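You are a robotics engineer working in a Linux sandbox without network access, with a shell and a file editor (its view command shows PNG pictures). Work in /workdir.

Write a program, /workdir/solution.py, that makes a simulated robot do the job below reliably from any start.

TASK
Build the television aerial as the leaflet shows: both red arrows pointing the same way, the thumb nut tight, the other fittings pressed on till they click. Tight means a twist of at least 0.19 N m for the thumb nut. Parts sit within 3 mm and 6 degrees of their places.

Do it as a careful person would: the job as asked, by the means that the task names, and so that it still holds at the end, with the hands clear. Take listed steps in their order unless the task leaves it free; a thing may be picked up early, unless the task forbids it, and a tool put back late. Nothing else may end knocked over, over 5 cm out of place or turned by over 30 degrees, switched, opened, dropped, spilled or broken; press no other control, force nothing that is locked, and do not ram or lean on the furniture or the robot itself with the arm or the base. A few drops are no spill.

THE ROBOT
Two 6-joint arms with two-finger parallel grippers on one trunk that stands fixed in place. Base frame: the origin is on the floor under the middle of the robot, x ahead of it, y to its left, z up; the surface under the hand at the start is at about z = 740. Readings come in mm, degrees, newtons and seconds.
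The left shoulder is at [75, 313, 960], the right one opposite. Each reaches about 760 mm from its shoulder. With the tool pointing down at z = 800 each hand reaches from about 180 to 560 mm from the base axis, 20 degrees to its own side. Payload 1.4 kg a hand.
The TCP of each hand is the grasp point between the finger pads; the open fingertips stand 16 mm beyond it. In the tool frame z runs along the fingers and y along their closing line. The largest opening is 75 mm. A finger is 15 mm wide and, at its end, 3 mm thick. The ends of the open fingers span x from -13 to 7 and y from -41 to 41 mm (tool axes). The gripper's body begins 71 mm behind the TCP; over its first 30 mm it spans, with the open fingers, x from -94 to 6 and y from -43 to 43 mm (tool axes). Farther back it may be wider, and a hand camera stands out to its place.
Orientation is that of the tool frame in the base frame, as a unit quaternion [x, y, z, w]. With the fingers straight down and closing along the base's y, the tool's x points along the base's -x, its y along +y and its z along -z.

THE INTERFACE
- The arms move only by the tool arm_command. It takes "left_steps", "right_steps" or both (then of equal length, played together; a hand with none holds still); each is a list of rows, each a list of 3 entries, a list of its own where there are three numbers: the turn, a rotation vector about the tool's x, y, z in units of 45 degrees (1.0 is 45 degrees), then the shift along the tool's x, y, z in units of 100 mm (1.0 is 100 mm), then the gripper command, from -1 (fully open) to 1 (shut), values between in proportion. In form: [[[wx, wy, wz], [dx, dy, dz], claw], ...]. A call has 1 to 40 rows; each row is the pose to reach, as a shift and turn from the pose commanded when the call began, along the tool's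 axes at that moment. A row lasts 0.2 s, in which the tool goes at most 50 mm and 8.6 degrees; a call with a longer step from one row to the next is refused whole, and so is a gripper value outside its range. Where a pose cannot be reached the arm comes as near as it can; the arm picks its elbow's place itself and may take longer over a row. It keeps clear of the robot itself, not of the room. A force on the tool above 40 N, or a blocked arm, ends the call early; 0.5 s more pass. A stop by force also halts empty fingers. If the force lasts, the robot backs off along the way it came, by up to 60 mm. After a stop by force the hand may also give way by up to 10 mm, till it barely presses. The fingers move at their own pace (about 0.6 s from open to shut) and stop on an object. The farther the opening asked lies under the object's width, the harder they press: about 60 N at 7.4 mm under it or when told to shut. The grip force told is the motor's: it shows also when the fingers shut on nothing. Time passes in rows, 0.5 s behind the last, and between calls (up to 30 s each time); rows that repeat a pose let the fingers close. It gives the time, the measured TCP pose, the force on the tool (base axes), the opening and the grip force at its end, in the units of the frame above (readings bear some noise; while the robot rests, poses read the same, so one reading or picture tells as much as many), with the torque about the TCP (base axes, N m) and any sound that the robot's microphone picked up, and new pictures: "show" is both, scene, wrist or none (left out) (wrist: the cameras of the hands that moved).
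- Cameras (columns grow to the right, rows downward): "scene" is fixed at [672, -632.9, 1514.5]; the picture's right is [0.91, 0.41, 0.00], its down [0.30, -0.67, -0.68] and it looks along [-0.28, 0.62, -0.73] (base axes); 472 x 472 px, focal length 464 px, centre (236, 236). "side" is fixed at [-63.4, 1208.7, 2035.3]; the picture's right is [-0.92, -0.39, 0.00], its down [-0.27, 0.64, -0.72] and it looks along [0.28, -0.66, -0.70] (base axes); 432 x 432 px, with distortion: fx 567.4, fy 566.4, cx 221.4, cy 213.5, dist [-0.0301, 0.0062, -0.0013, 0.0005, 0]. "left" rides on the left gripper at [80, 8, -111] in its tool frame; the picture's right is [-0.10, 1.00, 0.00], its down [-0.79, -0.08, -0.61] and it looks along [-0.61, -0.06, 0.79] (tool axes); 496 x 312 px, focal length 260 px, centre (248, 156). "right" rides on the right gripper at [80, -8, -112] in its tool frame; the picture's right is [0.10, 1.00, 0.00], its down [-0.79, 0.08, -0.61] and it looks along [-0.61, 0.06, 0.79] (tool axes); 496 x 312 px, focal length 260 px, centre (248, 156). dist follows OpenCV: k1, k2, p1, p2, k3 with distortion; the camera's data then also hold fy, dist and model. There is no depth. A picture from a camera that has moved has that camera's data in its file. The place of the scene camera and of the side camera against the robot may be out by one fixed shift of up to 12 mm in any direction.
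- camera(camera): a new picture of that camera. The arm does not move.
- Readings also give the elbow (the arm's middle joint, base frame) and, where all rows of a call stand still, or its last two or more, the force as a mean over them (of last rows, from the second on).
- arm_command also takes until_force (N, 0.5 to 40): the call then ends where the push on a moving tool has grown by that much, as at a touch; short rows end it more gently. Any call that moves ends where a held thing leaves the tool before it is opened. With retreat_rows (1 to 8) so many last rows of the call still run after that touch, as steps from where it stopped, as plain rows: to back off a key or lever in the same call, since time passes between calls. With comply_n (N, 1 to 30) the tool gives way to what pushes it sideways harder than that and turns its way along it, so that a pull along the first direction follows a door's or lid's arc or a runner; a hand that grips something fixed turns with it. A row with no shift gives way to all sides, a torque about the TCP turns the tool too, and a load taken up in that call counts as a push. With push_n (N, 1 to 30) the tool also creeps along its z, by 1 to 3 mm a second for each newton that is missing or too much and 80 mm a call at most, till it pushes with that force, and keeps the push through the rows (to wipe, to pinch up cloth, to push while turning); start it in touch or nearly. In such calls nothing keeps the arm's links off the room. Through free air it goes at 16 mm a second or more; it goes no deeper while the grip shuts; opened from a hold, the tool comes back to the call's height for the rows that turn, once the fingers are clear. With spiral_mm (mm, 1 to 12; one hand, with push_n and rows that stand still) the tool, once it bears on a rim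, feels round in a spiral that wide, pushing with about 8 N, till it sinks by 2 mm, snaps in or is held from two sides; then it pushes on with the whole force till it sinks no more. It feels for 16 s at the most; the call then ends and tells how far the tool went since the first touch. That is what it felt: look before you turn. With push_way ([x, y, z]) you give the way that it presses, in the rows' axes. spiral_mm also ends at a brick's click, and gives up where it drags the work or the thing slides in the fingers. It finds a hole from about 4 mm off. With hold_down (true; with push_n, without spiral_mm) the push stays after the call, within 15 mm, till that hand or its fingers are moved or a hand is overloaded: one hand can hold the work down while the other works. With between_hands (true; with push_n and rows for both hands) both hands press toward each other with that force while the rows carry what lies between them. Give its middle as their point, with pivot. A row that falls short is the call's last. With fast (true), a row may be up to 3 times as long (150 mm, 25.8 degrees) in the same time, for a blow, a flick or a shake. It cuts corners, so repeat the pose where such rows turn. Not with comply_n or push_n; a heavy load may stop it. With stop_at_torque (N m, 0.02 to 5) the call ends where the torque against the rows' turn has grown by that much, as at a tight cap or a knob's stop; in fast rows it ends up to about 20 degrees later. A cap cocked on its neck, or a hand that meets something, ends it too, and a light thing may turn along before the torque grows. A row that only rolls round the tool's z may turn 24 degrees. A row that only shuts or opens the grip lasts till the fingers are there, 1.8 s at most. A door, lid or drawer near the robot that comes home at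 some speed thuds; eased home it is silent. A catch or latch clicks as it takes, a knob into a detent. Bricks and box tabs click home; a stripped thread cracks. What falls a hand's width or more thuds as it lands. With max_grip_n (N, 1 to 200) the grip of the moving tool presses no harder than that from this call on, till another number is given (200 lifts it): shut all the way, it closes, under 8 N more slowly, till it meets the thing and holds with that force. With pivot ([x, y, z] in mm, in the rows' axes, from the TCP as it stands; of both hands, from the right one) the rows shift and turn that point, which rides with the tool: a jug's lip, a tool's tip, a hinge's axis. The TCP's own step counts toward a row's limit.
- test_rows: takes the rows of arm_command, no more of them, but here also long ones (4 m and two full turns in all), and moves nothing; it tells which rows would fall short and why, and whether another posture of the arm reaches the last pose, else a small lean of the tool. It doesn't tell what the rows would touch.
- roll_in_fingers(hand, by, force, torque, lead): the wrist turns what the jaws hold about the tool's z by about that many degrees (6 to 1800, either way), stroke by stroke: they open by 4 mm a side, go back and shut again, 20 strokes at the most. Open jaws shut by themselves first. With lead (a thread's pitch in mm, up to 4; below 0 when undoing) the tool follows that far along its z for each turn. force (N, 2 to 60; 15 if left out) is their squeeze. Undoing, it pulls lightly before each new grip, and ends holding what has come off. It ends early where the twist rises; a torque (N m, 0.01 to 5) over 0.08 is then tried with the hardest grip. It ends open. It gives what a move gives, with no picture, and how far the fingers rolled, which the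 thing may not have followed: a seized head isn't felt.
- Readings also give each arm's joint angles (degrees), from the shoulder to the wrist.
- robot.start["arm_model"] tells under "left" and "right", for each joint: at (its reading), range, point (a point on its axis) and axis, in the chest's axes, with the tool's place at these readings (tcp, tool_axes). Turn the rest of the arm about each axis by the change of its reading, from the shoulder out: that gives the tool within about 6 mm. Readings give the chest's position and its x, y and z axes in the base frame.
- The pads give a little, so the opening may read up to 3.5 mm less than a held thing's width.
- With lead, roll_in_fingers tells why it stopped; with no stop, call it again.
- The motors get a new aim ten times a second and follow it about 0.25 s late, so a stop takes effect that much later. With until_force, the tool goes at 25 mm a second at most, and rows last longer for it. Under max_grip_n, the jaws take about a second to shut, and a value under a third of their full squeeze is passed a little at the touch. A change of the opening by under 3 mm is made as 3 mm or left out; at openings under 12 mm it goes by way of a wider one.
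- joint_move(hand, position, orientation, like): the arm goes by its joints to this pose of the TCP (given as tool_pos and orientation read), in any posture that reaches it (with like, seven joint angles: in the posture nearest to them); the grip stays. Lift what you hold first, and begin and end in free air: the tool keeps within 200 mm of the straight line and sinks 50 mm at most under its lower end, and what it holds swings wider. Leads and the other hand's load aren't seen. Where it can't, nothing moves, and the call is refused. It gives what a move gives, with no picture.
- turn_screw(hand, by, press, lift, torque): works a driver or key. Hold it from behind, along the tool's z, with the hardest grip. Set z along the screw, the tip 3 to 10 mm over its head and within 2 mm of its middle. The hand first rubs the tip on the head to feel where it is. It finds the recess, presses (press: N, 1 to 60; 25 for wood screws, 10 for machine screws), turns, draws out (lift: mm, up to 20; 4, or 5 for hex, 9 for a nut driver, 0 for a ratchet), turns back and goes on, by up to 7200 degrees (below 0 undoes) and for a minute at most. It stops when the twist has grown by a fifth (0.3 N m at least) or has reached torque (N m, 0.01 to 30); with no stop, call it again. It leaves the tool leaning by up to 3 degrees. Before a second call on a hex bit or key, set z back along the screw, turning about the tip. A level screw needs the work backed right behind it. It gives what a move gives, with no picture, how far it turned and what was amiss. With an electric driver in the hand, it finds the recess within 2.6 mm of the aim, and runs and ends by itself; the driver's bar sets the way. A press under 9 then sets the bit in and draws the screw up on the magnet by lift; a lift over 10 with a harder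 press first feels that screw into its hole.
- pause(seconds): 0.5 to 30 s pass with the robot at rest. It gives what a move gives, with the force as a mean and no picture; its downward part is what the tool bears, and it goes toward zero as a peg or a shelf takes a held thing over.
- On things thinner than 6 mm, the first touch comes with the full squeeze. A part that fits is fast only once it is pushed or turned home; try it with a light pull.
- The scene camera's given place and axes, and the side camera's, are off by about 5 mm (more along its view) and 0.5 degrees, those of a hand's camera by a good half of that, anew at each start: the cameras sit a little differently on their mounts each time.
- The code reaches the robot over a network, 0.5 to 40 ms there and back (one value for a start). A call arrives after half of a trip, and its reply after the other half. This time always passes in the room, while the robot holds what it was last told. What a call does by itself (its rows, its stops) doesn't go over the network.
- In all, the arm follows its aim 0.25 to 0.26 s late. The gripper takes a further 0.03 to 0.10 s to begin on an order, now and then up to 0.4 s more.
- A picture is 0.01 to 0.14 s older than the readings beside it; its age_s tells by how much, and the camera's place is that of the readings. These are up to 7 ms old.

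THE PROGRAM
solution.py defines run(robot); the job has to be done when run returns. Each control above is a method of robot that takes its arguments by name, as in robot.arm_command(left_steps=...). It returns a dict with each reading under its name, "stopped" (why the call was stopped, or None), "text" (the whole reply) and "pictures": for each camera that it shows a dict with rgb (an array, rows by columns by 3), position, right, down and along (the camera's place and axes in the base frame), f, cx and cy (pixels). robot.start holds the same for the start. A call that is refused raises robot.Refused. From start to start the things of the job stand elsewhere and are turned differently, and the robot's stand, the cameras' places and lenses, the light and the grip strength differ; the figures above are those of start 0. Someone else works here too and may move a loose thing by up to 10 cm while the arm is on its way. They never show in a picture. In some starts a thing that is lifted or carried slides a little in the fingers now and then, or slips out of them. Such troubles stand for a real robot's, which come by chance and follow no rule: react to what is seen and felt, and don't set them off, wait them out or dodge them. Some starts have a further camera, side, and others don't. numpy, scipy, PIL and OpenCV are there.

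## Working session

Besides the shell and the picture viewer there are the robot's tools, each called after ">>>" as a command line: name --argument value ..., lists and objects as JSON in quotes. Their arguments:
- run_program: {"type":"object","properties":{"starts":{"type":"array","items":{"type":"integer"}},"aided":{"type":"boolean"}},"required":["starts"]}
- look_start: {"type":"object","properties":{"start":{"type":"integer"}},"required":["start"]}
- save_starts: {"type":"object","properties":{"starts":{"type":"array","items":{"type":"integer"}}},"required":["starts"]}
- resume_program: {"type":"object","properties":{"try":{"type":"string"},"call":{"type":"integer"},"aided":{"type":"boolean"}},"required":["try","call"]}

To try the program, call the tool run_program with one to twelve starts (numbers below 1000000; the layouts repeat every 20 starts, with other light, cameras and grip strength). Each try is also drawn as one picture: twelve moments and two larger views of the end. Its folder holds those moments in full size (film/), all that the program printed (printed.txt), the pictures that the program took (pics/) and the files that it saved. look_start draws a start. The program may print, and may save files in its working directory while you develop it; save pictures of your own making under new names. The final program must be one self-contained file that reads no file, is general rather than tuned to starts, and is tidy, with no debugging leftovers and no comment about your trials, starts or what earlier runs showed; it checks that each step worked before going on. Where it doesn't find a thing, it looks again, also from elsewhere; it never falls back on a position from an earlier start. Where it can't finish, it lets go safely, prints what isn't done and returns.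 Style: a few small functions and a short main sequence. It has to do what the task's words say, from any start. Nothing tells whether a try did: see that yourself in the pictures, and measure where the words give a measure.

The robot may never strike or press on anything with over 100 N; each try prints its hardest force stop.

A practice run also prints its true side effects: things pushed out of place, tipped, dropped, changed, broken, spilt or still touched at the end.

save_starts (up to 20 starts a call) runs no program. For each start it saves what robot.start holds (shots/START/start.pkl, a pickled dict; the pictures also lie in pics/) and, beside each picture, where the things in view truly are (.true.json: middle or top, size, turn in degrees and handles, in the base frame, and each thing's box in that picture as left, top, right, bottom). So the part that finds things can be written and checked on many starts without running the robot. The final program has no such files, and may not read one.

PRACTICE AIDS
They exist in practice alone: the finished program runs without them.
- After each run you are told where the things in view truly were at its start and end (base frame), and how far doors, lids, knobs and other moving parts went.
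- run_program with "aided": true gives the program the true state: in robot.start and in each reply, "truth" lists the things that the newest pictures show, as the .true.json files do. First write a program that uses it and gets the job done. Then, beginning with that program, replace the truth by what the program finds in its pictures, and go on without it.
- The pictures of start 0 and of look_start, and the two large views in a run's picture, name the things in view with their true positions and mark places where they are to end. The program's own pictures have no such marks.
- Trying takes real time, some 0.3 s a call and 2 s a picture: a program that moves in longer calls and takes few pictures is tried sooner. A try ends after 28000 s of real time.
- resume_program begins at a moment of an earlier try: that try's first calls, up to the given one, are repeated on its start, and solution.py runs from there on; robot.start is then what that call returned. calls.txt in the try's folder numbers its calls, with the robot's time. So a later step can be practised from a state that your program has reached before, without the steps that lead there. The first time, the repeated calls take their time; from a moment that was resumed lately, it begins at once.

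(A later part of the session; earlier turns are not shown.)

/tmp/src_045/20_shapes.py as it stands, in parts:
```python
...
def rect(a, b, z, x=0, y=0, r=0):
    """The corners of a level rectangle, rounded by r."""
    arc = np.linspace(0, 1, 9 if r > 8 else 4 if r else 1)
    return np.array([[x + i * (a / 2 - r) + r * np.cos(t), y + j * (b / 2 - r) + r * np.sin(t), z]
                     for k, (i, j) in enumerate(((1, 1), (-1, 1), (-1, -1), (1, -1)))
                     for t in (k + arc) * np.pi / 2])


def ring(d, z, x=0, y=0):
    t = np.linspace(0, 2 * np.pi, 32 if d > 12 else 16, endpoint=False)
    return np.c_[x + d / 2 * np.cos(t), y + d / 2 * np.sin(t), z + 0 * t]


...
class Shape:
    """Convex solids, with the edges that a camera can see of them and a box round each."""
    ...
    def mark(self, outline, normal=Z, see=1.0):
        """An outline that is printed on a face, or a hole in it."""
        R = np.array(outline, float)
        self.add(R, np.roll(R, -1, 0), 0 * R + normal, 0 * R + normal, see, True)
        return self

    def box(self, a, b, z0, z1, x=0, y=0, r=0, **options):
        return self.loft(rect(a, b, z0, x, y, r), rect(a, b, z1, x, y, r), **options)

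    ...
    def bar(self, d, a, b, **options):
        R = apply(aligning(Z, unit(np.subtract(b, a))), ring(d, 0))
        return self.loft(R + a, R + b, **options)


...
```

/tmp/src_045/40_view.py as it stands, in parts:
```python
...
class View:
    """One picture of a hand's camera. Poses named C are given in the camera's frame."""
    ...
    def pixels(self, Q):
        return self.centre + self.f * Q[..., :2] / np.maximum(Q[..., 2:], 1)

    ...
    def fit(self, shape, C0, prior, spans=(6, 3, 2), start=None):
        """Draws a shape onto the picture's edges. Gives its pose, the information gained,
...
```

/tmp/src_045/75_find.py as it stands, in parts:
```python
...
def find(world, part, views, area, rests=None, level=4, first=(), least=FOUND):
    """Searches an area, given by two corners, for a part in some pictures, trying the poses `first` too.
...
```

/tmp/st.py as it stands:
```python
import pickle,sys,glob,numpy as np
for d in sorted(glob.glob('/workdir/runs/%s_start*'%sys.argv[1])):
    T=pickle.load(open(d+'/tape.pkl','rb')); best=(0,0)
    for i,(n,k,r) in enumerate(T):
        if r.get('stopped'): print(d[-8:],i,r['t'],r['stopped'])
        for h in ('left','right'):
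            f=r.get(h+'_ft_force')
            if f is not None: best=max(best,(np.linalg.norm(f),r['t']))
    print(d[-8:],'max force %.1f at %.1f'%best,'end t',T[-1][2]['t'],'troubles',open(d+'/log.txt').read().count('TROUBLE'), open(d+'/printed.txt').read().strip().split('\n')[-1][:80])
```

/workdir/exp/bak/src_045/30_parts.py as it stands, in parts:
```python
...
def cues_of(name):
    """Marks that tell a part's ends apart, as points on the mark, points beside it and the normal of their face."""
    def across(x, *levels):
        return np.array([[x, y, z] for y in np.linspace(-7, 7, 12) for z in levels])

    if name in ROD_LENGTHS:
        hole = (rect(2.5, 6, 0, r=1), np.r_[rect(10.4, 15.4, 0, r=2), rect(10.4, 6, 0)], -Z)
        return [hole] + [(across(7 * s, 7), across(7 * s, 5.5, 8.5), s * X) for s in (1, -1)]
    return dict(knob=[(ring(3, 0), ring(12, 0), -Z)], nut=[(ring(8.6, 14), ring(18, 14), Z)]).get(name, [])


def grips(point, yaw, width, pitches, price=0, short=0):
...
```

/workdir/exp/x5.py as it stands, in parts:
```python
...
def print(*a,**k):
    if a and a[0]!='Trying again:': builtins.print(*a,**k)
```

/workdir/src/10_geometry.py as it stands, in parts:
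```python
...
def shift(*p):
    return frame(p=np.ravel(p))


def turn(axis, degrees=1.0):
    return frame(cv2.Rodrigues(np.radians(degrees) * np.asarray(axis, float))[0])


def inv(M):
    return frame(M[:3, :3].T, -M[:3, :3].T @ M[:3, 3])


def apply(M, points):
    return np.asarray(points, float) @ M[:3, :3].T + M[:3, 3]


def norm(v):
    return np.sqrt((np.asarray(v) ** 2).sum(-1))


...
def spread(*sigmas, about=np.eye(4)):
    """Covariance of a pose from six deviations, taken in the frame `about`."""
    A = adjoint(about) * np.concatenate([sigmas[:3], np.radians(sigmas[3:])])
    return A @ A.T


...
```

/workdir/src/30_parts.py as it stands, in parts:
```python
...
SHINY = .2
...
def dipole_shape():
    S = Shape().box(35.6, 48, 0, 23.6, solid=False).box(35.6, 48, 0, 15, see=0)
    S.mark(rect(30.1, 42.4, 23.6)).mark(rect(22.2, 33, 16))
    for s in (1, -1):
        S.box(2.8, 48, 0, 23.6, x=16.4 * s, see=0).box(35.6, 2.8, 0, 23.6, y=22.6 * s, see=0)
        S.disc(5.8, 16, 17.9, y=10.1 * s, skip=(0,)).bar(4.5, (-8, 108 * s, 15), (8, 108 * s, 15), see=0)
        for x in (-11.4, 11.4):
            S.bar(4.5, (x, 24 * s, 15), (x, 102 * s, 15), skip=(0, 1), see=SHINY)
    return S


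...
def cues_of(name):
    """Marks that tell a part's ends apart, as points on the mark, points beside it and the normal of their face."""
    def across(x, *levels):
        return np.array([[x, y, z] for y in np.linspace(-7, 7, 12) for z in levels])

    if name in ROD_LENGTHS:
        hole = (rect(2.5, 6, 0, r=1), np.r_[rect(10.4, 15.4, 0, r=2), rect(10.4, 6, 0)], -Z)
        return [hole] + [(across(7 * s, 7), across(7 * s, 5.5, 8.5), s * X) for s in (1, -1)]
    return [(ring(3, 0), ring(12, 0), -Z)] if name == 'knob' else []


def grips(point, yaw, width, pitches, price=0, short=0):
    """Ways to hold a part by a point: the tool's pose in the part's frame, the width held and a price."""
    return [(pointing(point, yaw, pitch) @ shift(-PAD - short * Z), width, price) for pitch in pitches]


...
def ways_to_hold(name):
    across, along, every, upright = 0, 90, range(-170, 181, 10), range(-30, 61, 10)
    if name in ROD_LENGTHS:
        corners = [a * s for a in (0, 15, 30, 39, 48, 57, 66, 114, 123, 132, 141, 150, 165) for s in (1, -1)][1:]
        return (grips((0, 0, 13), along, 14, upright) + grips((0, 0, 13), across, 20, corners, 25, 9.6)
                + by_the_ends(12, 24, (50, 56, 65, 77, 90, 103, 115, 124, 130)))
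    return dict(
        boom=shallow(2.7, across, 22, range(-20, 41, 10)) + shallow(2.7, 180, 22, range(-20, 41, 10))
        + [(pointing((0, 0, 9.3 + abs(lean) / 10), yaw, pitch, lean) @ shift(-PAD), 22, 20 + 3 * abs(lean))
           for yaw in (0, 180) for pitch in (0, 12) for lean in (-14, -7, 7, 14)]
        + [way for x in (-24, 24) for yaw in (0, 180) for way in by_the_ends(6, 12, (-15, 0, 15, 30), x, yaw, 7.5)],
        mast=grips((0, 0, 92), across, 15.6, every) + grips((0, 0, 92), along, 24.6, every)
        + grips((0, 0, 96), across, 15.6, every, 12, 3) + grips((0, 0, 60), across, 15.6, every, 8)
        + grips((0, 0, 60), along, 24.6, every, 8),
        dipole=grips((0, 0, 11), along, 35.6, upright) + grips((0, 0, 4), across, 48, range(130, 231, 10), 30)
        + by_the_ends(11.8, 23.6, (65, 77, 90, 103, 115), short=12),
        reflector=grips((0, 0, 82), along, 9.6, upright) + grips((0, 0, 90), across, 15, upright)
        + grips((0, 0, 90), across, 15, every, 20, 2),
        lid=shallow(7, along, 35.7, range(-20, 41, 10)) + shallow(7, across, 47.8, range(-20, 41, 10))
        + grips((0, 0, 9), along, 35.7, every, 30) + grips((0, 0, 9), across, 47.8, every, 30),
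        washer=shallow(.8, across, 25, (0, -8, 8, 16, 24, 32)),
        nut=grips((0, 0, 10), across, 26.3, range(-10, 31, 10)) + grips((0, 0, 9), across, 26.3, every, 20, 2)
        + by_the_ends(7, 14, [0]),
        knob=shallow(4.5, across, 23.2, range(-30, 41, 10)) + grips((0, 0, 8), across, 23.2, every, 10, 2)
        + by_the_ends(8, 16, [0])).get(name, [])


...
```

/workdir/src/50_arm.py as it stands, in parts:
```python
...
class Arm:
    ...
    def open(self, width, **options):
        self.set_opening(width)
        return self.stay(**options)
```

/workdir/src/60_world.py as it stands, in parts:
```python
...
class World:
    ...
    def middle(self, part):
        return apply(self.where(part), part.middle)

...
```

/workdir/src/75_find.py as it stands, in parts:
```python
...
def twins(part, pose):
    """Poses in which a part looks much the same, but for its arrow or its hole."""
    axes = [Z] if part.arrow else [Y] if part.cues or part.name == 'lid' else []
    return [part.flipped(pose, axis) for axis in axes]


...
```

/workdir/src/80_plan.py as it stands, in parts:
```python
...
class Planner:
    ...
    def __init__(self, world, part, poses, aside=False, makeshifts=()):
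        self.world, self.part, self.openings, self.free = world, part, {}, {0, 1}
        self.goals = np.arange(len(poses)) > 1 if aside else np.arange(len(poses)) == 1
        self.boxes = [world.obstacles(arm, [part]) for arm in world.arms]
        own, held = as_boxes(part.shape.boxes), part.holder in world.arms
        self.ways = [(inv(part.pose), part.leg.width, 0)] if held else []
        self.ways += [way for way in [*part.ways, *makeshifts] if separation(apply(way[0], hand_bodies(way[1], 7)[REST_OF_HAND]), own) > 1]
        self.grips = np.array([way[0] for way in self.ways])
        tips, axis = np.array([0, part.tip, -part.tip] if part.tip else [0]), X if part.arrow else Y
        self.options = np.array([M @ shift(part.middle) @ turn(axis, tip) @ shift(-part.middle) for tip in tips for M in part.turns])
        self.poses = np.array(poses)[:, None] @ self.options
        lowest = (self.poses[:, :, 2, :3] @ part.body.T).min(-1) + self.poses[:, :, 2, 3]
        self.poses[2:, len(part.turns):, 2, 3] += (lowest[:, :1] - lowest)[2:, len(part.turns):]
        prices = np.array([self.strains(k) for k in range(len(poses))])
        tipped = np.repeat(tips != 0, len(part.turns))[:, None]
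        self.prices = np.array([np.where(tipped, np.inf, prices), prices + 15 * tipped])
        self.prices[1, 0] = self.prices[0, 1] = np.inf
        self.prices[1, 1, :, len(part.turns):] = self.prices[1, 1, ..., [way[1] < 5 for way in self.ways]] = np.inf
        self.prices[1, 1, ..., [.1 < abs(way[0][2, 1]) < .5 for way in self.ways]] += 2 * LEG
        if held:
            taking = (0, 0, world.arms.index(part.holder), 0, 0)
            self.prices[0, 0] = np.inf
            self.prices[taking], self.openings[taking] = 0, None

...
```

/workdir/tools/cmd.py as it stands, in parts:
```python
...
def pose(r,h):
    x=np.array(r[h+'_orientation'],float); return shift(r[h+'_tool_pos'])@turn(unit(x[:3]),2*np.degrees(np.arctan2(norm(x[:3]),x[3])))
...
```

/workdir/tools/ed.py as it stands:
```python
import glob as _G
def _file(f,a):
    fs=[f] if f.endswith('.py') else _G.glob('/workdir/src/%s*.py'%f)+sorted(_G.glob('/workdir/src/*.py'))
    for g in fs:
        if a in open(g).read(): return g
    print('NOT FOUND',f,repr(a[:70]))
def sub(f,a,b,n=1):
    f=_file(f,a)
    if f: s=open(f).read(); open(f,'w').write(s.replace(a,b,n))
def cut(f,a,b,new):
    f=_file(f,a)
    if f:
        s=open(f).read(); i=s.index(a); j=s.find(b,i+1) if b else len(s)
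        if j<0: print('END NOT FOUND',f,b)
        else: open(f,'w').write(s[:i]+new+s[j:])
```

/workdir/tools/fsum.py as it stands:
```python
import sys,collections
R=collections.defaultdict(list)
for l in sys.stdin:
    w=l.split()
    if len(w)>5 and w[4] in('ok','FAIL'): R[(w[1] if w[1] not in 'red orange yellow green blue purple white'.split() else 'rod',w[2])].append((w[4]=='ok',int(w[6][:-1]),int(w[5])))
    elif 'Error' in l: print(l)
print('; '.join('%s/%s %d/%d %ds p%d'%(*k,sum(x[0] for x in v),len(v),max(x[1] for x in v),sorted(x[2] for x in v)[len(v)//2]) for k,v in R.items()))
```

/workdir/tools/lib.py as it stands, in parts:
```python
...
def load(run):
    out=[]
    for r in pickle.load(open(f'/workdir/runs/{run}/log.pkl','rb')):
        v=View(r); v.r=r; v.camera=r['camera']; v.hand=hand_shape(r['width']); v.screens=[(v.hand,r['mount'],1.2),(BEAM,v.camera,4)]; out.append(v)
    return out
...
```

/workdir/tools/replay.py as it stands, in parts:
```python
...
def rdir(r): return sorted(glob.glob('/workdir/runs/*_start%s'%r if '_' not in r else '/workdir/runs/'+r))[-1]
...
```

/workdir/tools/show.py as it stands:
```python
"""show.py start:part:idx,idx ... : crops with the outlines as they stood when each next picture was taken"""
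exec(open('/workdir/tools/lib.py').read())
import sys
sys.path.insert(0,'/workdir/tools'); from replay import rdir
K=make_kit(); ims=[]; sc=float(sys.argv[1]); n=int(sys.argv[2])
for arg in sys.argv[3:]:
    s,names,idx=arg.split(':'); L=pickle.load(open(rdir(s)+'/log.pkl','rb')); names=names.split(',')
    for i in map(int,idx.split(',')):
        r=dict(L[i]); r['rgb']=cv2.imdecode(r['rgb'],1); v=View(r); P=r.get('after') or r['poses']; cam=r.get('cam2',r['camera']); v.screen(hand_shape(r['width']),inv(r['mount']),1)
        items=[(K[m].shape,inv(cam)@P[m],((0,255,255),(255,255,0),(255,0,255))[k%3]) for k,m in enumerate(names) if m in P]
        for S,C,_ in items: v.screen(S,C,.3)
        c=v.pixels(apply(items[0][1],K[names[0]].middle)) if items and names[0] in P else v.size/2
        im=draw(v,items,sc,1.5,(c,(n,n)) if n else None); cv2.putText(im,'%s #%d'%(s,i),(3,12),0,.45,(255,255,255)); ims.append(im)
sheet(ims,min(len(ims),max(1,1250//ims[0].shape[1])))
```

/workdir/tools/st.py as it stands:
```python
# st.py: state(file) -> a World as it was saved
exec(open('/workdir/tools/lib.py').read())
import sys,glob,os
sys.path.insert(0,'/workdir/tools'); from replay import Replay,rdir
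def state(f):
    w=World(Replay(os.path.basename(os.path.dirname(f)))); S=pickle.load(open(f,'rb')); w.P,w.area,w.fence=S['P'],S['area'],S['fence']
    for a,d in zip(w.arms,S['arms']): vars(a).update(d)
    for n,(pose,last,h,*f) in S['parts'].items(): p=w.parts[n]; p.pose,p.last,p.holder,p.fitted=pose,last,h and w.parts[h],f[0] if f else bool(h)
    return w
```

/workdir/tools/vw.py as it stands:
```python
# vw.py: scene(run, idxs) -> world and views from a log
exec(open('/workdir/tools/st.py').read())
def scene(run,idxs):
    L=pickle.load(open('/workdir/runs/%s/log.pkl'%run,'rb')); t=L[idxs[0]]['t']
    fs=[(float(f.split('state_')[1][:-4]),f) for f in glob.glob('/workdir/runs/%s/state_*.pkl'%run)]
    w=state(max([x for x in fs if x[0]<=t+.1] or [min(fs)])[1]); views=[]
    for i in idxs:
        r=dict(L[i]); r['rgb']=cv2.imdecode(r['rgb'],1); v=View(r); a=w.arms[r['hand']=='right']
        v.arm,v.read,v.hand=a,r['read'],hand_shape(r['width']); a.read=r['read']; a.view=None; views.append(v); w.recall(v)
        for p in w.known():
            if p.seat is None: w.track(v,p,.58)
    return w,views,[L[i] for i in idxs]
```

```bash
cd /workdir && grep -v "  see #\|  load #\|above\|twist" runs/048_start52/log.txt | cut -c1-200 | head -90; echo; grep -v "  see #\|  load #\|above\|twist" runs/049_start53/log.txt | cut -c1-200 | head -50
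```

```text
 741.2 examine True dipole(405 -274 760 y-1 t0) T(407 -274 760 y-1 t0 z748) #0 q0.74 lead1.84 odds0.0 n1
 741.2 plan dipole right final 35.6 [51.6, 51.6] [ 12.  35. 111.  34.  -0. -77.] [27. 27. 92. 62. -2. 50.] cpu0.1
 754.6   hold 35.4 [0.4 0.2 0. ] [ 0.   -1.42 -1.09  0.12 -0.   -0.  ]
 758.9 DROP dipole T(403 -270 872 y-1 t1 z859)
 759.9    ! right None ['heard: thud'] False [-0.5  0.7 -0.4] 40.5
 762.1 TROUBLE the dipole has slipped dipole(402 -271 875 y-1 t1) T(375 -269 766 y15 t90 z748)
 779.4 examine True dipole(373 -270 766 y-159 t90) T(375 -269 766 y15 t90 z748) #7 q0.71 lead1.09 odds0.0 n3
 779.4 plan dipole right ('stage', array([341., 237., 752.]), np.float64(1.0)) 23.6 [39.6, 39.6] [ -2.  25. 122.  33.   0.  89.] [ 57.  56.  91. -15.  -2.  88.] cpu1.0
 788.4   hold 23.0 [-0.5  0.2 -0.2] [ 0.65  0.14 -0.   -0.    0.   -0.03]
 821.8 examine True dipole(348 244 752 y60 t179) T(350 243 752 y-120 t180 z740) #13 q0.66 lead4.08 odds0.0 n2
 821.8 plan dipole left ('stage', array([349., 196., 769.]), np.float64(0.0)) 48 [64, 64] [  5.  41. 108.  42.  15. -54.] [-18.  19. 141.  -7.   6.  11.] cpu1.0
 832.4   hold 47.6 [-0.6  0.5  1.6] [ 0.27  0.    1.49  0.    0.28 -0.  ]
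 855.4 examine True dipole(364 186 752 y149 t179) T(366 186 752 y149 t180 z740) #19 q0.69 lead2.60 odds0.0 n2
 855.4 plan dipole left ('stage', array([329., 231., 769.]), np.float64(0.0)) 48 [64, 64] [-18.  22. 139.  -9.   6.  12.] [  2.  36. 116.  38.  15. -57.] cpu0.6
 866.4   hold 47.6 [ 1.2 -0.8  0.4] [ 0.67 -0.    0.51 -0.    0.24 -0.  ]
 896.8 examine True dipole(321 216 752 y61 t180) T(322 215 752 y-119 t180 z740) #26 q0.61 lead2.53 odds0.0 n3
 896.8 plan dipole left ('stage', array([365., 200., 769.]), np.float64(0.0)) 48 [64, 64] [  1.  37. 117.  36.  17. -59.] [-16.  21. 137.  -5.   6.  12.] cpu0.6
 909.6   hold 47.6 [-1.1  1.   1.4] [-0.55  0.    1.18  0.    0.13 -0.  ]
 931.7 examine True dipole(378 191 752 y149 t179) T(379 191 752 y149 t180 z740) #32 q0.68 lead2.39 odds0.0 n2
 931.7 plan dipole left ('stage', array([329., 231., 769.]), np.float64(0.0)) 48 [64, 64] [-17.  23. 136.  -8.   7.  13.] [  2.  36. 116.  38.  15. -57.] cpu1.0
 943.5   hold 47.4 [-0.8  0.8  0.3] [ 0.86 -0.    1.61 -0.   -0.16  0.  ]
 973.4 examine True dipole(322 217 752 y60 t180) T(323 216 752 y-120 t180 z740) #39 q0.60 lead2.44 odds0.0 n3
 973.4 plan dipole left ('stage', array([324., 183., 769.]), np.float64(0.0)) 48 [64, 64] [  1.  37. 117.  37.  17. -58.] [-18.  17. 141.  -0.  18.  38.] cpu0.8
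 986.5   hold 47.6 [0.5 1.4 1.2] [ 0.47 -0.    0.63 -0.    0.3  -0.  ]
1009.0 examine True dipole(343 163 752 y120 t180) T(345 164 752 y120 t180 z740) #45 q0.69 lead2.34 odds0.0 n2
1009.0 plan dipole left ('stage', array([329., 231., 769.]), np.float64(0.0)) 48 [64, 64] [-20.  21. 138.  -3.  19.  36.] [  2.  36. 116.  38.  15. -57.] cpu0.6
1019.2   hold 47.6 [-0.4 -0.2 -0.2] [ 1.71 -0.    0.16 -0.   -0.24  0.  ]
1049.7 examine True dipole(321 217 752 y61 t180) T(323 216 752 y-119 t180 z740) #52 q0.60 lead2.45 odds0.0 n3
1049.7 plan dipole left ('stage', array([324., 183., 769.]), np.float64(0.0)) 48 [64, 64] [  1.  37. 117.  37.  17. -59.] [-18.  17. 141.   0.  18.  38.] cpu0.9
1064.2   hold 47.4 [ 0.5 -1.   1.4] [ 0.25 -0.    0.91 -0.    0.04 -0.  ]
1086.5 examine True dipole(333 166 752 y119 t180) T(335 166 752 y119 t180 z740) #58 q0.67 lead2.03 odds0.0 n2
1086.5 plan dipole left ('stage', array([325., 232., 769.]), np.float64(0.0)) 48 [64, 64] [-23.  23. 132.   9.  12.  36.] [ 10.  32. 131.  23.  28. -79.] cpu0.8
1097.2   hold 47.6 [-1.2  1.  -0.5] [-1.43 -0.   -1.01 -0.   -0.34  0.  ]
1128.7 examine True dipole(324 213 752 y89 t180) T(325 213 752 y-91 t180 z740) #65 q0.56 lead3.44 odds0.0 n3
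1128.7 plan dipole left ('stage', array([365., 200., 769.]), np.float64(0.0)) 48 [64, 64] [  3.  29. 133.  20.  20. -86.] [-16.  21. 137.  -5.   6.  12.] cpu0.4
1143.0   hold 47.4 [-0.1  0.6  2.7] [0.16 0.   1.27 0.   0.15 0.  ]
1165.2 examine True dipole(381 188 752 y149 t179) T(382 188 752 y149 t180 z740) #71 q0.70 lead2.29 odds0.0 n2
1165.2 plan dipole left ('stage', array([329., 231., 769.]), np.float64(0.0)) 48 [64, 64] [-17.  24. 135.  -7.   7.  12.] [  2.  36. 116.  38.  15. -57.] cpu1.1
1177.2   hold 47.6 [ 0.8  0.5 -0.5] [ 0.05 -0.    0.55 -0.   -0.15  0.  ]
1194.8 FAILED dipole the dipole could not be put in place T(322 213 752 y-120 t180 z740)
1203.9 SAVED dipole call 193

 465.2 examine True nut(334 -437 755 y-2 t0) T(336 -436 755 y91 t0 z748) #1 q0.75 lead2.53 odds0.0 n2
 465.2 plan nut right final 26.3 [42.3, 42.3] [-29.  24. 132.  13. -16. -55.] [37. 45. 63. 59. 12. 43.] cpu0.0
 472.5   hold 26.2 [0.2 1.2 2. ] [ 0.83  0.48 -0.85 -0.01  0.02  0.  ]
 476.8 DROP nut T(333 -434 870 y91 t0 z863)
 478.0    ! right None ['heard: thud'] False [ 0.7  0.  -0.4] 31.4
 480.2 TROUBLE the nut has slipped nut(334 -435 871 y-2 t2) T(296 -422 749 y116 t22 z737)
 491.8 examine True nut(293 -423 752 y1 t24) T(296 -422 749 y116 t22 z737) #7 q0.76 lead1.79 odds0.0 n2
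 491.8 plan nut right final 26.3 [42.3, 42.3] [-31.  14. 151.   1.   9.  88.] [ 34.  33.  86.  34. -11. -16.] cpu0.0
 501.0   hold 26.9 [-1.5  0.4  4. ] [-0.54 -0.93 -1.4   0.08 -0.04  0.  ]
 524.6   fast False [  1.84 -17.54  24.4   -5.38  -0.98  -0.05] T(464 -7 906 y-132 t6 z897)
 540.0   fast True [-0.4   1.4   6.48  0.13  0.71 -0.  ] T(449 -18 888 y-130 t0 z881)
 542.8   confirm True #14 foot0.91 mast0.93 boom0.80 nut0.72 [-0.31 -0.1   6.11  0.08 -0.28  0.  ]
 790.0   confirm True #33 foot0.73 mast0.83 boom0.70 nut0.65 [-0.2  -0.34  0.07  0.02  0.03 -0.  ]
 790.0 SAVED nut call 196
```

```bash
cd /workdir && python tools/show.py 1.6 300 048_start52:dipole:4,5,6,7,8,9,10,11
```

```text
(no output)
```

View /workdir/v/a.png

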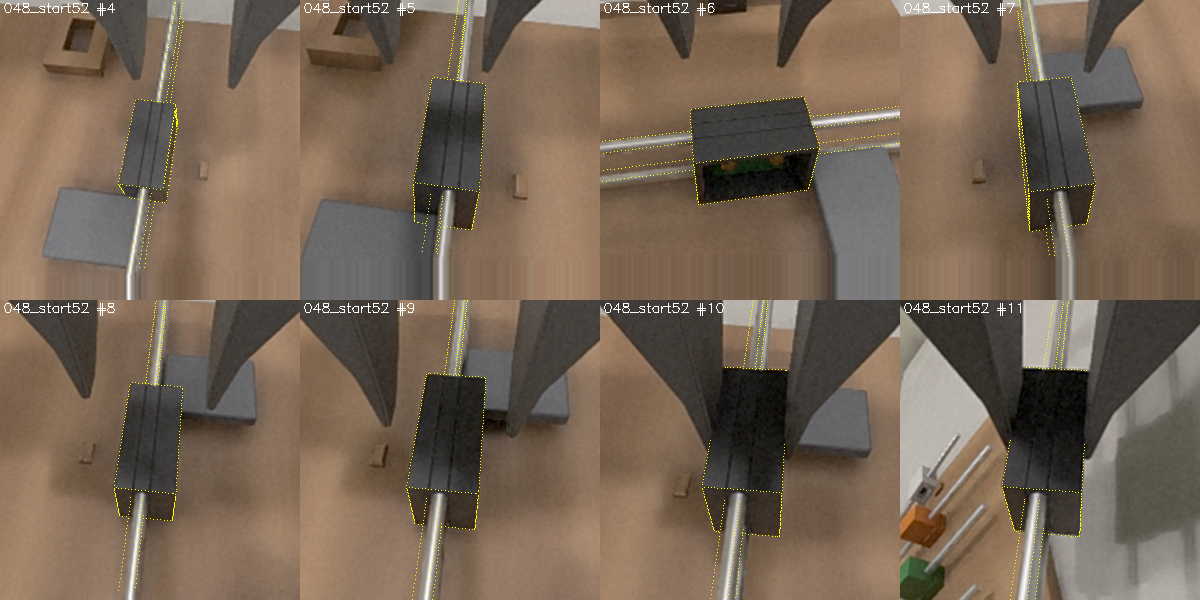

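```bash
cd /workdir && cat > /tmp/db.py <<'E'
exec(open('/workdir/tools/st.py').read())
def build(z,x0,L):
    S = Shape().box(35.6, 48, 0, 23.6, see=0)
    for s in (1, -1):
        for x in (-x0, x0): S.bar(4.5, (x, 24 * s, z), (x, L * s, z), skip=(0, 1), see=1)
    return S
obs=[]
for run,idx in (('048_start52',range(4,70)),):
    L=pickle.load(open(rdir(run)+'/log.pkl','rb'))
    for i in idx:
        r=dict(L[i]); P=(r.get('after') or {}).get('dipole')
        if P is None or 'cam2' not in r: continue
        r['rgb']=cv2.imdecode(r['rgb'],1); v=View(r); C=inv(r['cam2'])@P
        B=Shape().box(35.6,48,0,23.6); C=v.fit(B,C,np.linalg.inv(spread(2,2,2,1,1,1)),(3,2))[0]
        obs.append((i,v,C,P[2,2]))
for name,sel in (('edge',lambda o:abs(o[3])<.3),('over',lambda o:o[3]<-.9)):
  print(name,sum(map(sel,obs)))
  for z in (9,10,11,12,13,14,15):
    print(z,[round(np.mean([v.fit(build(z,x0,100),C,np.eye(6)*1e9,(2,))[2] for i,v,C,u in filter(sel,obs)]),2) for x0 in (10.4,11.4,12.4)])
E
python /tmp/db.py; grep -n "def look_at" -A40 src/70_moves.py
```

```text
edge 9
9 [np.float64(0.31), np.float64(0.3), np.float64(0.28)]
10 [np.float64(0.3), np.float64(0.31), np.float64(0.33)]
11 [np.float64(0.35), np.float64(0.35), np.float64(0.34)]
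12 [np.float64(0.39), np.float64(0.38), np.float64(0.38)]
13 [np.float64(0.39), np.float64(0.4), np.float64(0.4)]
14 [np.float64(0.46), np.float64(0.44), np.float64(0.42)]
15 [np.float64(0.32), np.float64(0.3), np.float64(0.31)]
over 46
9 [np.float64(0.32), np.float64(0.39), np.float64(0.33)]
10 [np.float64(0.29), np.float64(0.35), np.float64(0.37)]
11 [np.float64(0.3), np.float64(0.29), np.float64(0.4)]
12 [np.float64(0.29), np.float64(0.37), np.float64(0.4)]
13 [np.float64(0.32), np.float64(0.32), np.float64(0.38)]
14 [np.float64(0.33), np.float64(0.32), np.float64(0.34)]
15 [np.float64(0.32), np.float64(0.31), np.float64(0.33)]
137:def look_at(world, point, distance, unlike, arms=None, facing=0 * Z, room=20):
138-    """Takes a picture of a point, if it can be seen; its direction is added to the list `unlike`."""
139-    _, arm, q, way = min((viewpoint(world, arm, point, distance, unlike, facing, room) for arm in arms or world.arms),
140-                         key=lambda option: option[0])
141-    if q is None:
142-        return None
143-    travel(world, arm, q, show=True)
144-    unlike.append(way)
145-    return picture(world, arm)
146-
147-
148-def picture(world, arm):
149-    """The newest picture of a hand's camera, tied to the big things in it."""
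150-    view = world.picture(arm)
151-    for part in world.known():
152-        if part.seat is None:
153-            world.track(view, part, .58)
154-    return view
```

```bash
cd /workdir && cat > /tmp/db2.py <<'E'
exec(open('/workdir/tools/st.py').read())
L=pickle.load(open(rdir('048_start52')+'/log.pkl','rb')); tiles=[]; ref=None
for i in (6,5,7,8,9,13,18,25):
    r=dict(L[i]); P=(r.get('after') or {}).get('dipole')
    if P is None: continue
    r['rgb']=cv2.imdecode(r['rgb'],1); v=View(r)
    F=shift(0,0,23.6)@turn(X,180)
    if i==6:
        ref=P[:3,2]*np.sign(P[:3,2]@(r['cam2'][:3,3]-P[:3,3]))
    if i<12 and P[:3,2]@ref<0: P=P@F
    C=inv(r['cam2'])@P
    B=Shape().box(35.6,48,0,23.6); C=v.fit(B,C,np.linalg.inv(spread(2,2,2,1,1,1)),(3,2))[0]
    u=v.pixels(apply(C,np.array([[0,0,12.]])))[0]; s=48*v.f/C[2,3]; k=150/s
    M=np.array([[1/k,0,u[0]-s],[0,1/k,u[1]-s]])
    t=cv2.warpAffine(r['rgb'],M,(300,300),flags=cv2.INTER_CUBIC|cv2.WARP_INVERSE_MAP); t=np.clip(255*(t/255.)**.7,0,255).astype('u1')
    def dot(p,c):
        for q in (v.pixels(apply(C,np.array(p,float)))-u+s)*k: cv2.circle(t,tuple(np.rint(q).astype(int)),1,c,-1)
    for z,c in ((9,(255,0,0)),(12,(0,200,0)),(15,(0,0,255))):
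        dot([(x,y,z) for x in(-11.4,11.4) for y in (-42,-33,-24,24,33,42)],c)
    cv2.putText(t,'%d'%i,(2,12),0,.45,(255,0,0)); tiles.append(t)
while len(tiles)%4: tiles.append(tiles[0]*0)
cv2.imwrite('v/a.png',np.vstack([np.hstack(tiles[i:i+4]) for i in range(0,len(tiles),4)])[...,::-1])
E
python /tmp/db2.py
```

```text
(no output)
```

View /workdir/v/a.png

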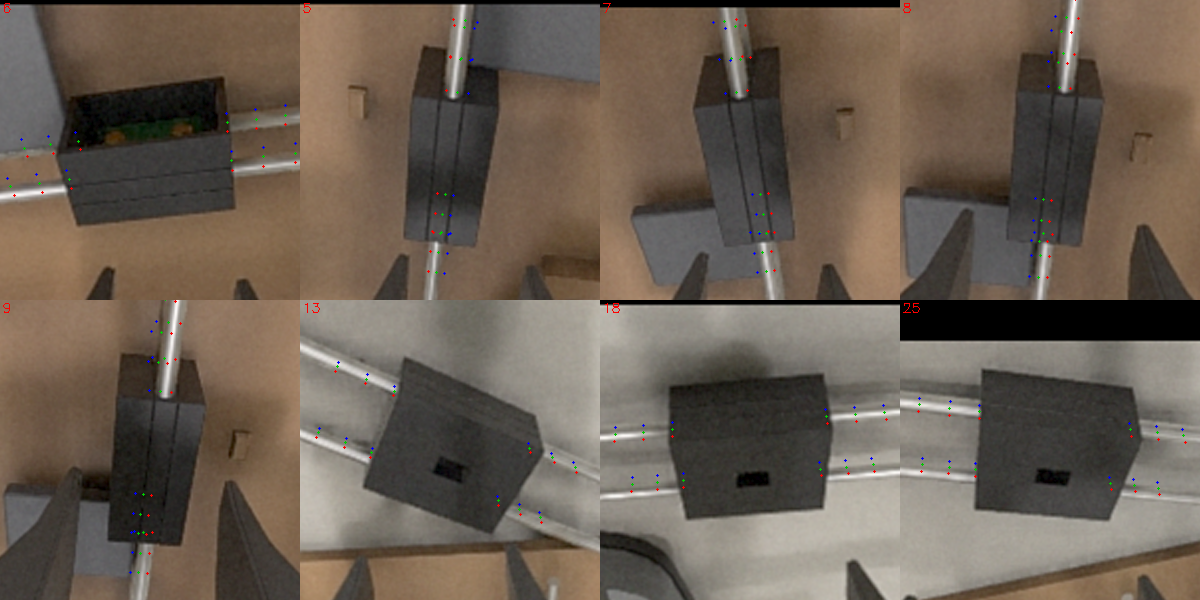

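```bash
cd /workdir && python - <<'E'
exec(open('/workdir/tools/st.py').read())
exec(open('/workdir/exp/common.py').read().split("def truth_pose")[0])
L=pickle.load(open(rdir('048_start52')+'/log.pkl','rb')); print([r['truth']['dipole'] for r in L[:2] if 'dipole' in r['truth']][:1])
def build(z,x0,Ly,d,see=1):
    S = Shape().box(35.6, 48, 0, 23.6, see=0)
    for s in (1, -1):
        for x in (-x0, x0): S.bar(d, (x, 24 * s, z), (x, Ly * s, z), skip=(0, 1), see=see)
    return S
obs=[]
for run in ['046_start%d'%s for s in (40,41,42,45,46,47,48,54)]:
    L=pickle.load(open(rdir(run)+'/log.pkl','rb')); n=0
    for i,r in enumerate(L):
        r=dict(r); P=(r.get('after') or r.get('poses') or {}).get('dipole')
        if P is None or 'cam2' not in r or i<14: continue
        C=inv(r['cam2'])@P
        if not(C[2,3]<260 and norm(C[:2,3])<.5*C[2,3]) or n>7: continue
        r['rgb']=cv2.imdecode(r['rgb'],1); v=View(r)
        C,_,q,_=v.fit(dipole_shape(),C,np.linalg.inv(spread(2,2,1,.5,.5,1)),(3,2))
        if q>.55: obs.append((v,C)); n+=1
print(len(obs))
for z in (9,10,11,12,15):
    print(z,[[round(float(np.mean([v.fit(build(z,x0,100,d),C,np.eye(6)*1e9,(2,))[2] for v,C in obs])),2) for x0 in (11,11.5,12,12.5)] for d in (4.5,5)])
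E
```

```text
[{'name': 'loop dipole', 'centre': [407.0, -274.0, 760.0], 'size': [36.0, 221.0, 24.0], 'yaw': -1.0, 'tilt': 0, 'foot_top_z': [748.0, 772.0]}]
45
9 [[0.24, 0.27, 0.36, 0.43], [0.23, 0.3, 0.33, 0.36]]
10 [[0.22, 0.27, 0.35, 0.44], [0.22, 0.29, 0.32, 0.38]]
11 [[0.2, 0.3, 0.37, 0.46], [0.23, 0.31, 0.32, 0.4]]
12 [[0.23, 0.34, 0.38, 0.44], [0.28, 0.33, 0.31, 0.41]]
15 [[0.32, 0.34, 0.37, 0.44], [0.32, 0.31, 0.34, 0.42]]
```

```bash
cd /workdir && cat > /tmp/db3.py <<'E'
exec(open('/workdir/tools/st.py').read())
obs=[]
for run in ['046_start%d'%s for s in (40,41,42,45,46,47,48,54)]:
    L=pickle.load(open(rdir(run)+'/log.pkl','rb')); n=0
    for i,r in enumerate(L):
        r=dict(r); P=(r.get('after') or r.get('poses') or {}).get('dipole')
        if P is None or 'cam2' not in r or i<14: continue
        C=inv(r['cam2'])@P
        if not(C[2,3]<260 and norm(C[:2,3])<.5*C[2,3]) or n>7: continue
        r['rgb']=cv2.imdecode(r['rgb'],1); v=View(r)
        C,_,q,_=v.fit(Shape().box(35.6,48,0,23.6).mark(rect(30.1, 42.4, 23.6)),C,np.linalg.inv(spread(2,2,1,.5,.5,1)),(3,2))
        if q>.55: obs.append((v,C,i)); n+=1
def build(z,x0,Ly,d,see=1):
    S = Shape().box(35.6, 48, 0, 23.6, see=0)
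    for s in (1, -1):
        for x in (-x0, x0): S.bar(d, (x, 24 * s, z), (x, Ly * s, z), skip=(0, 1), see=see)
    return S
for d in (4,4.5,5,5.5):
  for z in (9,10,11,12):
    print(d,z,[round(float(np.mean([v.fit(build(z,x0,100,d),C,np.eye(6)*1e9,(2,))[2] for v,C,i in obs])),2) for x0 in (12,12.5,13,13.5)])
tiles=[]
for v,C,i in obs[::4][:8]:
    u=v.pixels(apply(C,np.array([[0,0,12.]])))[0]; s=60*v.f/C[2,3]; k=150/s
    M=np.array([[1/k,0,u[0]-s],[0,1/k,u[1]-s]])
    t=cv2.warpAffine(v.rgb,M,(300,300),flags=cv2.INTER_CUBIC|cv2.WARP_INVERSE_MAP); t=np.clip(255*(t/255.)**.7,0,255).astype('u1')
    for q in (v.pixels(apply(C,np.array([(x,y,10.3) for x in(-13,13) for y in (-60,-42,-33,-24,24,33,42,60)],float)))-u+s)*k: cv2.circle(t,tuple(np.rint(q).astype(int)),1,(255,0,0),-1)
    tiles.append(t)
cv2.imwrite('v/a.png',np.vstack([np.hstack(tiles[i:i+4]) for i in range(0,len(tiles),4)])[...,::-1])
E
python /tmp/db3.py
```

```text
4 9 [0.36, 0.49, 0.45, 0.44]
4 10 [0.39, 0.49, 0.45, 0.46]
4 11 [0.42, 0.5, 0.45, 0.47]
4 12 [0.45, 0.47, 0.43, 0.45]
4.5 9 [0.34, 0.4, 0.49, 0.47]
4.5 10 [0.34, 0.42, 0.52, 0.47]
4.5 11 [0.35, 0.44, 0.54, 0.44]
4.5 12 [0.36, 0.44, 0.49, 0.38]
5 9 [0.31, 0.33, 0.5, 0.48]
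5 10 [0.3, 0.36, 0.56, 0.45]
5 11 [0.29, 0.39, 0.57, 0.41]
5 12 [0.29, 0.41, 0.51, 0.34]
5.5 9 [0.28, 0.32, 0.45, 0.44]
5.5 10 [0.27, 0.35, 0.49, 0.42]
5.5 11 [0.26, 0.37, 0.48, 0.39]
5.5 12 [0.26, 0.38, 0.44, 0.33]
```

View /workdir/v/a.png

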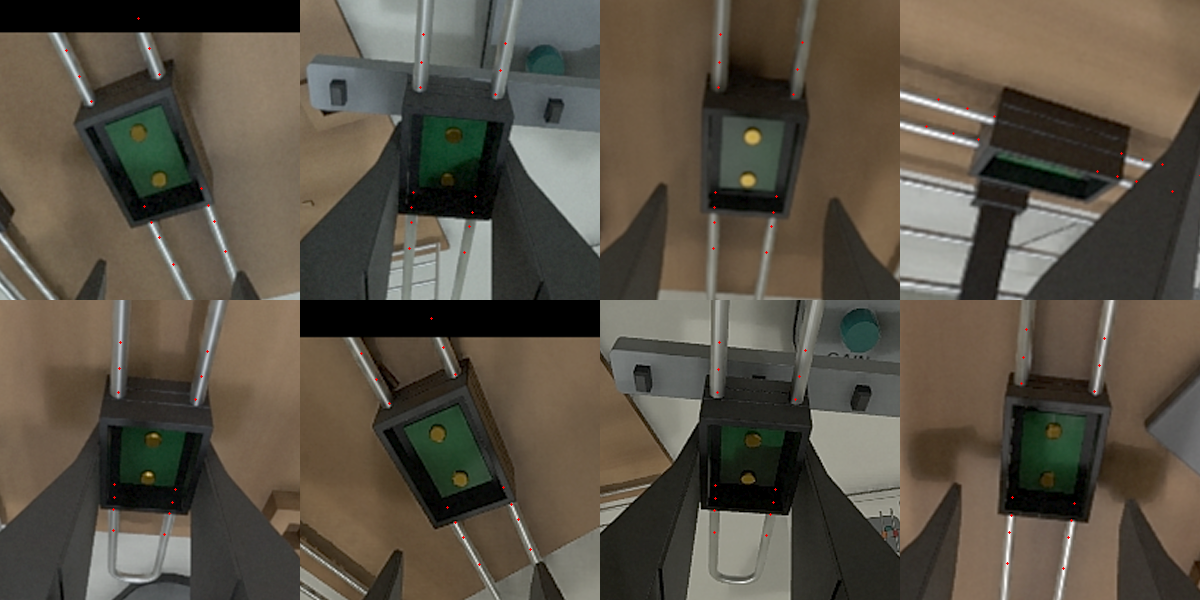

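```bash
cd /workdir && python - <<'E'
exec(open('/workdir/tools/ed.py').read())
sub('30',"S.mark(rect(30.1, 42.4, 23.6)).mark(rect(22.2, 33, 16))","S.mark(rect(30.1, 42.4, 23.6)).mark(rect(22.2, 33, 16)).mark(rect(7, 11, 0), -Z)")
sub('30',"""bar(4.5, (-8, 108 * s, 15), (8, 108 * s, 15), see=0)
        for x in (-11.4, 11.4):
            S.bar(4.5, (x, 24 * s, 15), (x, 102 * s, 15), skip=(0, 1), see=SHINY)""","""bar(5, (-10, 108 * s, 10.5), (10, 108 * s, 10.5), see=0)
        for x in (-13, 13):
            S.bar(5, (x, 24 * s, 10.5), (x, 102 * s, 10.5), skip=(0, 1), see=SHINY)""")
sub('30',"""    return [(ring(3, 0), ring(12, 0), -Z)] if name == 'knob' else []
""","""    return dict(knob=[(ring(3, 0), ring(12, 0), -Z)],
                dipole=[(rect(2, 10, 16, 9 * s, r=1), rect(1, 40, 23.6, 16.4 * s, r=.5), Z) for s in (1, -1)]).get(name, [])
""")
sub('30',"grips((0, 0, 4), across, 48, range(130, 231, 10), 30)","grips((0, 0, 3.5), across, 48, range(120, 241, 10), 30)")
sub('80',"""        self.prices[1, 0] = self.prices[0, 1] = np.inf
""","""        self.prices[1, 0] = self.prices[0, 1] = np.inf
        self.prices[1, [part.tip > 30 and pose[2, 2] < .9 for pose in poses], :, len(part.turns):] = np.inf
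""")
E
cat > /tmp/d5.py <<'E'
exec(open('/workdir/tools/vw.py').read())
for run,idxs in (('048_start52',[(0,),(5,),(5,6),(5,7),(5,6,7),(12,13),(18,19)]),('047_start50',[]),):
    for idx in idxs:
        w,V,L=scene(run,idx) if 0 else scene2(run,idx)
E
python - <<'E'
exec(open('/workdir/tools/vw.py').read())
import shutil
shutil.copy('/workdir/runs/047_start52/state_738.0.pkl','/workdir/runs/048_start52/state_0.0.pkl')
for run,idxs in (('048_start52',[(0,),(5,),(5,6),(5,7),(5,6,7),(12,13),(18,19)]),):
    for idx in idxs:
        w,V,L=scene(run,idx); p=w.parts['dipole']; P=(L[-1].get('after') or L[-1]['poses']).get('dipole')
        if P is None: print(run,idx,'none'); continue
        p.holder=None; p.pose=P; p.last=None; pl=w.middle(p)
        f=find(w,p,V,(pl[:2]-25,pl[:2]+25),first=[P],least=.41)
        print(run,idx,f and 'q%.2f lead %.2f odds %.1f'%(f.quality,f.lead,f.odds),f and (f.pose[:3,2].round(2),f.pose[:3,3].round()))
E
N=2 ONLY="dipole" ./par tools/fall.py 20 21 22 23 24 25 26 27 >/tmp/f.txt; python tools/fsum.py </tmp/f.txt; grep -n "def viewpoint" -A32 src/70_moves.py
```

```text
048_start52 (0,) q0.75 lead 6.37 odds 3.0 (array([ 0., -0.,  1.]), array([ 405., -274.,  748.]))
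048_start52 (5,) q0.84 lead 1.27 odds 0.0 (array([-1.  ,  0.03,  0.01]), array([ 385., -270.,  766.]))
048_start52 (5, 6) q0.69 lead 2.17 odds 1.5 (array([-1.  ,  0.03,  0.  ]), array([ 385., -270.,  766.]))
048_start52 (5, 7) q0.80 lead 1.20 odds 0.0 (array([-1.  ,  0.03,  0.01]), array([ 385., -270.,  766.]))
048_start52 (5, 6, 7) q0.69 lead 2.10 odds 1.5 (array([-1.  ,  0.03,  0.01]), array([ 385., -271.,  766.]))
048_start52 (12, 13) q0.70 lead 1.62 odds -2.1 (array([-0.01,  0.02, -1.  ]), array([349., 244., 764.]))
048_start52 (18, 19) q0.68 lead 3.37 odds 0.3 (array([-0.01,  0.01, -1.  ]), array([364., 185., 764.]))
dipole/0 11/16 0s p72; dipole/1 13/16 4s p394; dipole/2 16/16 1s p159
113:def viewpoint(world, arm, point, distance, unlike, facing, room):
114-    """A posture whose camera has a clear view of a point: from another direction than those
115-    in `unlike`, and as much along the line `facing` as may be. Gives its price too."""
116-    sight = unit(np.array([-.33, 0, .94]))
117-    poses = np.array([pointing((0, 0, 0), yaw, pitch) for yaw in range(-180, 180, 15) for pitch in (-20, -5, 10, 25, 40)])
118-    spans = np.repeat([1, 1.2, 1.5, 2], len(poses))
119-    poses = np.tile(poses, (4, 1, 1))
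120-    ways = poses[:, :3, :3] @ sight
121-    poses[:, :3, 3] = point - ways * distance * spans[:, None] - poses[:, :3, :3] @ arm.mount[:3, 3]
122-    Q = arm.solve(poses)
123-    cost = effort(arm, Q) + 200 * spans + 40 * np.abs(ways[:, 2] + .88) - 300 * np.minimum(np.abs(ways @ facing), .6)
124-    for other in unlike:
125-        cost += 200 * np.exp(-(norm(ways - other) / .45) ** 2)
126-    boxes, hand = world.obstacles(arm), world.hand(arm)
127-    tall = [(BEAM, np.eye(4))] + [(p.shape, inv(world.where(p))) for p in world.known()
128-                                  if arm not in p.lineage() and norm(world.where(p)[:2, 3] - point[:2]) > 20]
129-    for k in np.argsort(cost):
130-        eye = apply(poses[k], arm.mount[:3, 3])
131-        if arm.leeway(Q[k]) > 7 and world.room(arm, Q[k], hand, boxes) > room and not any(
132-                hidden(S.solids, apply(M, eye), apply(M, [point - 30 * ways[k]]), 10)[0] for S, M in tall):
133-            return cost[k] + norm(point - shoulder(arm.hand)) / 2, arm, Q[k], ways[k]
134-    return np.inf, arm, None, None
135-
136-
137-def look_at(world, point, distance, unlike, arms=None, facing=0 * Z, room=20):
138-    """Takes a picture of a point, if it can be seen; its direction is added to the list `unlike`."""
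139-    _, arm, q, way = min((viewpoint(world, arm, point, distance, unlike, facing, room) for arm in arms or world.arms),
140-                         key=lambda option: option[0])
141-    if q is None:
142-        return None
143-    travel(world, arm, q, show=True)
144-    unlike.append(way)
145-    return picture(world, arm)
```

```bash
cd /workdir && python - <<'E'
exec(open('/workdir/tools/ed.py').read())
sub('30',"""    return dict(knob=[(ring(3, 0), ring(12, 0), -Z)],
                dipole=[(rect(2, 10, 16, 9 * s, r=1), rect(1, 40, 23.6, 16.4 * s, r=.5), Z) for s in (1, -1)]).get(name, [])
""","""    return [(ring(3, 0), ring(12, 0), -Z)] if name == 'knob' else []
""")
sub('75',"part.cues or part.name == 'lid'","part.cues or part.name in ('lid', 'dipole')")
E
grep FAIL /tmp/f.txt | head -5; grep "dipole 0" /tmp/f.txt | head -5; grep -h "examine True dipole" runs/047_start50/log.txt runs/047_start62/log.txt | cut -c1-150 | head -30 | awk 'NR<5||NR>13&&NR<18'
python - <<'E'
exec(open('/workdir/tools/vw.py').read())
for run,idxs in (('048_start52',[(0,),(5,),(6,),(5,6),(5,7),(5,6,7),(12,13),(18,19)]),):
    for idx in idxs:
        w,V,L=scene(run,idx); p=w.parts['dipole']; P=(L[-1].get('after') or L[-1]['poses']).get('dipole')
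        if P is None: print(run,idx,'none'); continue
        p.holder=None; p.pose=P; p.last=None; pl=w.middle(p)
        f=find(w,p,V,(pl[:2]-25,pl[:2]+25),first=[P],least=.41)
        print(run,idx,f and 'q%.2f lead %.2f odds %.1f'%(f.quality,f.lead,f.odds),f and (f.pose[:3,2].round(2),f.pose[:3,3].round()))
E
```

```text
24 dipole 0 1 FAIL 9999 0s [326. -50. 740.] -85
24 dipole 1 1 FAIL 9999 2s [309. -86. 764.] 52
26 dipole 1 1 FAIL 9999 1s [356. -66. 764.] 71
21 dipole 0 0 FAIL 9999 0s [ 523. -206.  748.] -154
23 dipole 0 0 FAIL 9999 0s [ 269. -164.  740.] -83
20 dipole 0 0 ok 60 0s [ 453. -254.  748.] -12
20 dipole 0 1 ok 60 0s [ 459. -307.  748.] 57
22 dipole 0 0 ok 64 0s [ 446. -194.  748.] 89
22 dipole 0 1 ok 69 0s [ 455. -213.  748.] 176
24 dipole 0 0 ok 92 0s [323. -89. 740.] -118
 796.6 examine True dipole(374 -329 760 y0 t0) T(374 -326 760 y0 t0 z748) #109 q0.68 lead1.83 odds0.0 n1
 830.5 examine True dipole(343 -330 766 y-178 t91) T(344 -327 766 y18 t90 z748) #115 q0.70 lead1.12 odds0.0 n2
 849.5 examine True dipole(343 -330 766 y176 t90) T(344 -327 766 y18 t90 z748) #119 q0.66 lead1.05 odds0.0 n3
 864.7 examine True dipole(343 -329 766 y118 t90) T(344 -327 766 y18 t90 z748) #122 q0.69 lead1.23 odds0.0 n2
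 931.3 examine True dipole(446 -217 766 y-162 t90) T(446 -221 766 y17 t90 z748) #122 q0.64 lead1.14 odds0.0 n2
 951.1 examine True dipole(446 -217 766 y-169 t90) T(446 -221 766 y17 t90 z748) #126 q0.72 lead1.27 odds0.0 n3
 970.0 examine True dipole(446 -217 766 y-174 t90) T(446 -221 766 y17 t90 z748) #130 q0.64 lead1.07 odds0.0 n3
 986.8 examine True dipole(446 -217 766 y167 t91) T(446 -221 766 y17 t90 z748) #133 q0.68 lead1.18 odds0.0 n2
048_start52 (0,) q0.75 lead 1.89 odds 0.0 (array([ 0., -0.,  1.]), array([ 405., -274.,  748.]))
048_start52 (5,) q0.84 lead 1.27 odds 0.0 (array([-1.  ,  0.03,  0.01]), array([ 385., -270.,  766.]))
048_start52 (6,) q0.63 lead 1.13 odds 0.0 (array([-1.  ,  0.03, -0.  ]), array([ 385., -270.,  766.]))
048_start52 (5, 6) q0.69 lead 1.18 odds 0.0 (array([-1.  ,  0.03,  0.  ]), array([ 385., -270.,  766.]))
048_start52 (5, 7) q0.80 lead 1.20 odds 0.0 (array([-1.  ,  0.03,  0.01]), array([ 385., -270.,  766.]))
048_start52 (5, 6, 7) q0.69 lead 1.14 odds 0.0 (array([-1.  ,  0.03,  0.01]), array([ 385., -271.,  766.]))
048_start52 (12, 13) q0.70 lead 3.76 odds 0.0 (array([-0.01,  0.02, -1.  ]), array([349., 244., 764.]))
048_start52 (18, 19) q0.68 lead 3.18 odds 0.0 (array([-0.01,  0.01, -1.  ]), array([364., 185., 764.]))
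```

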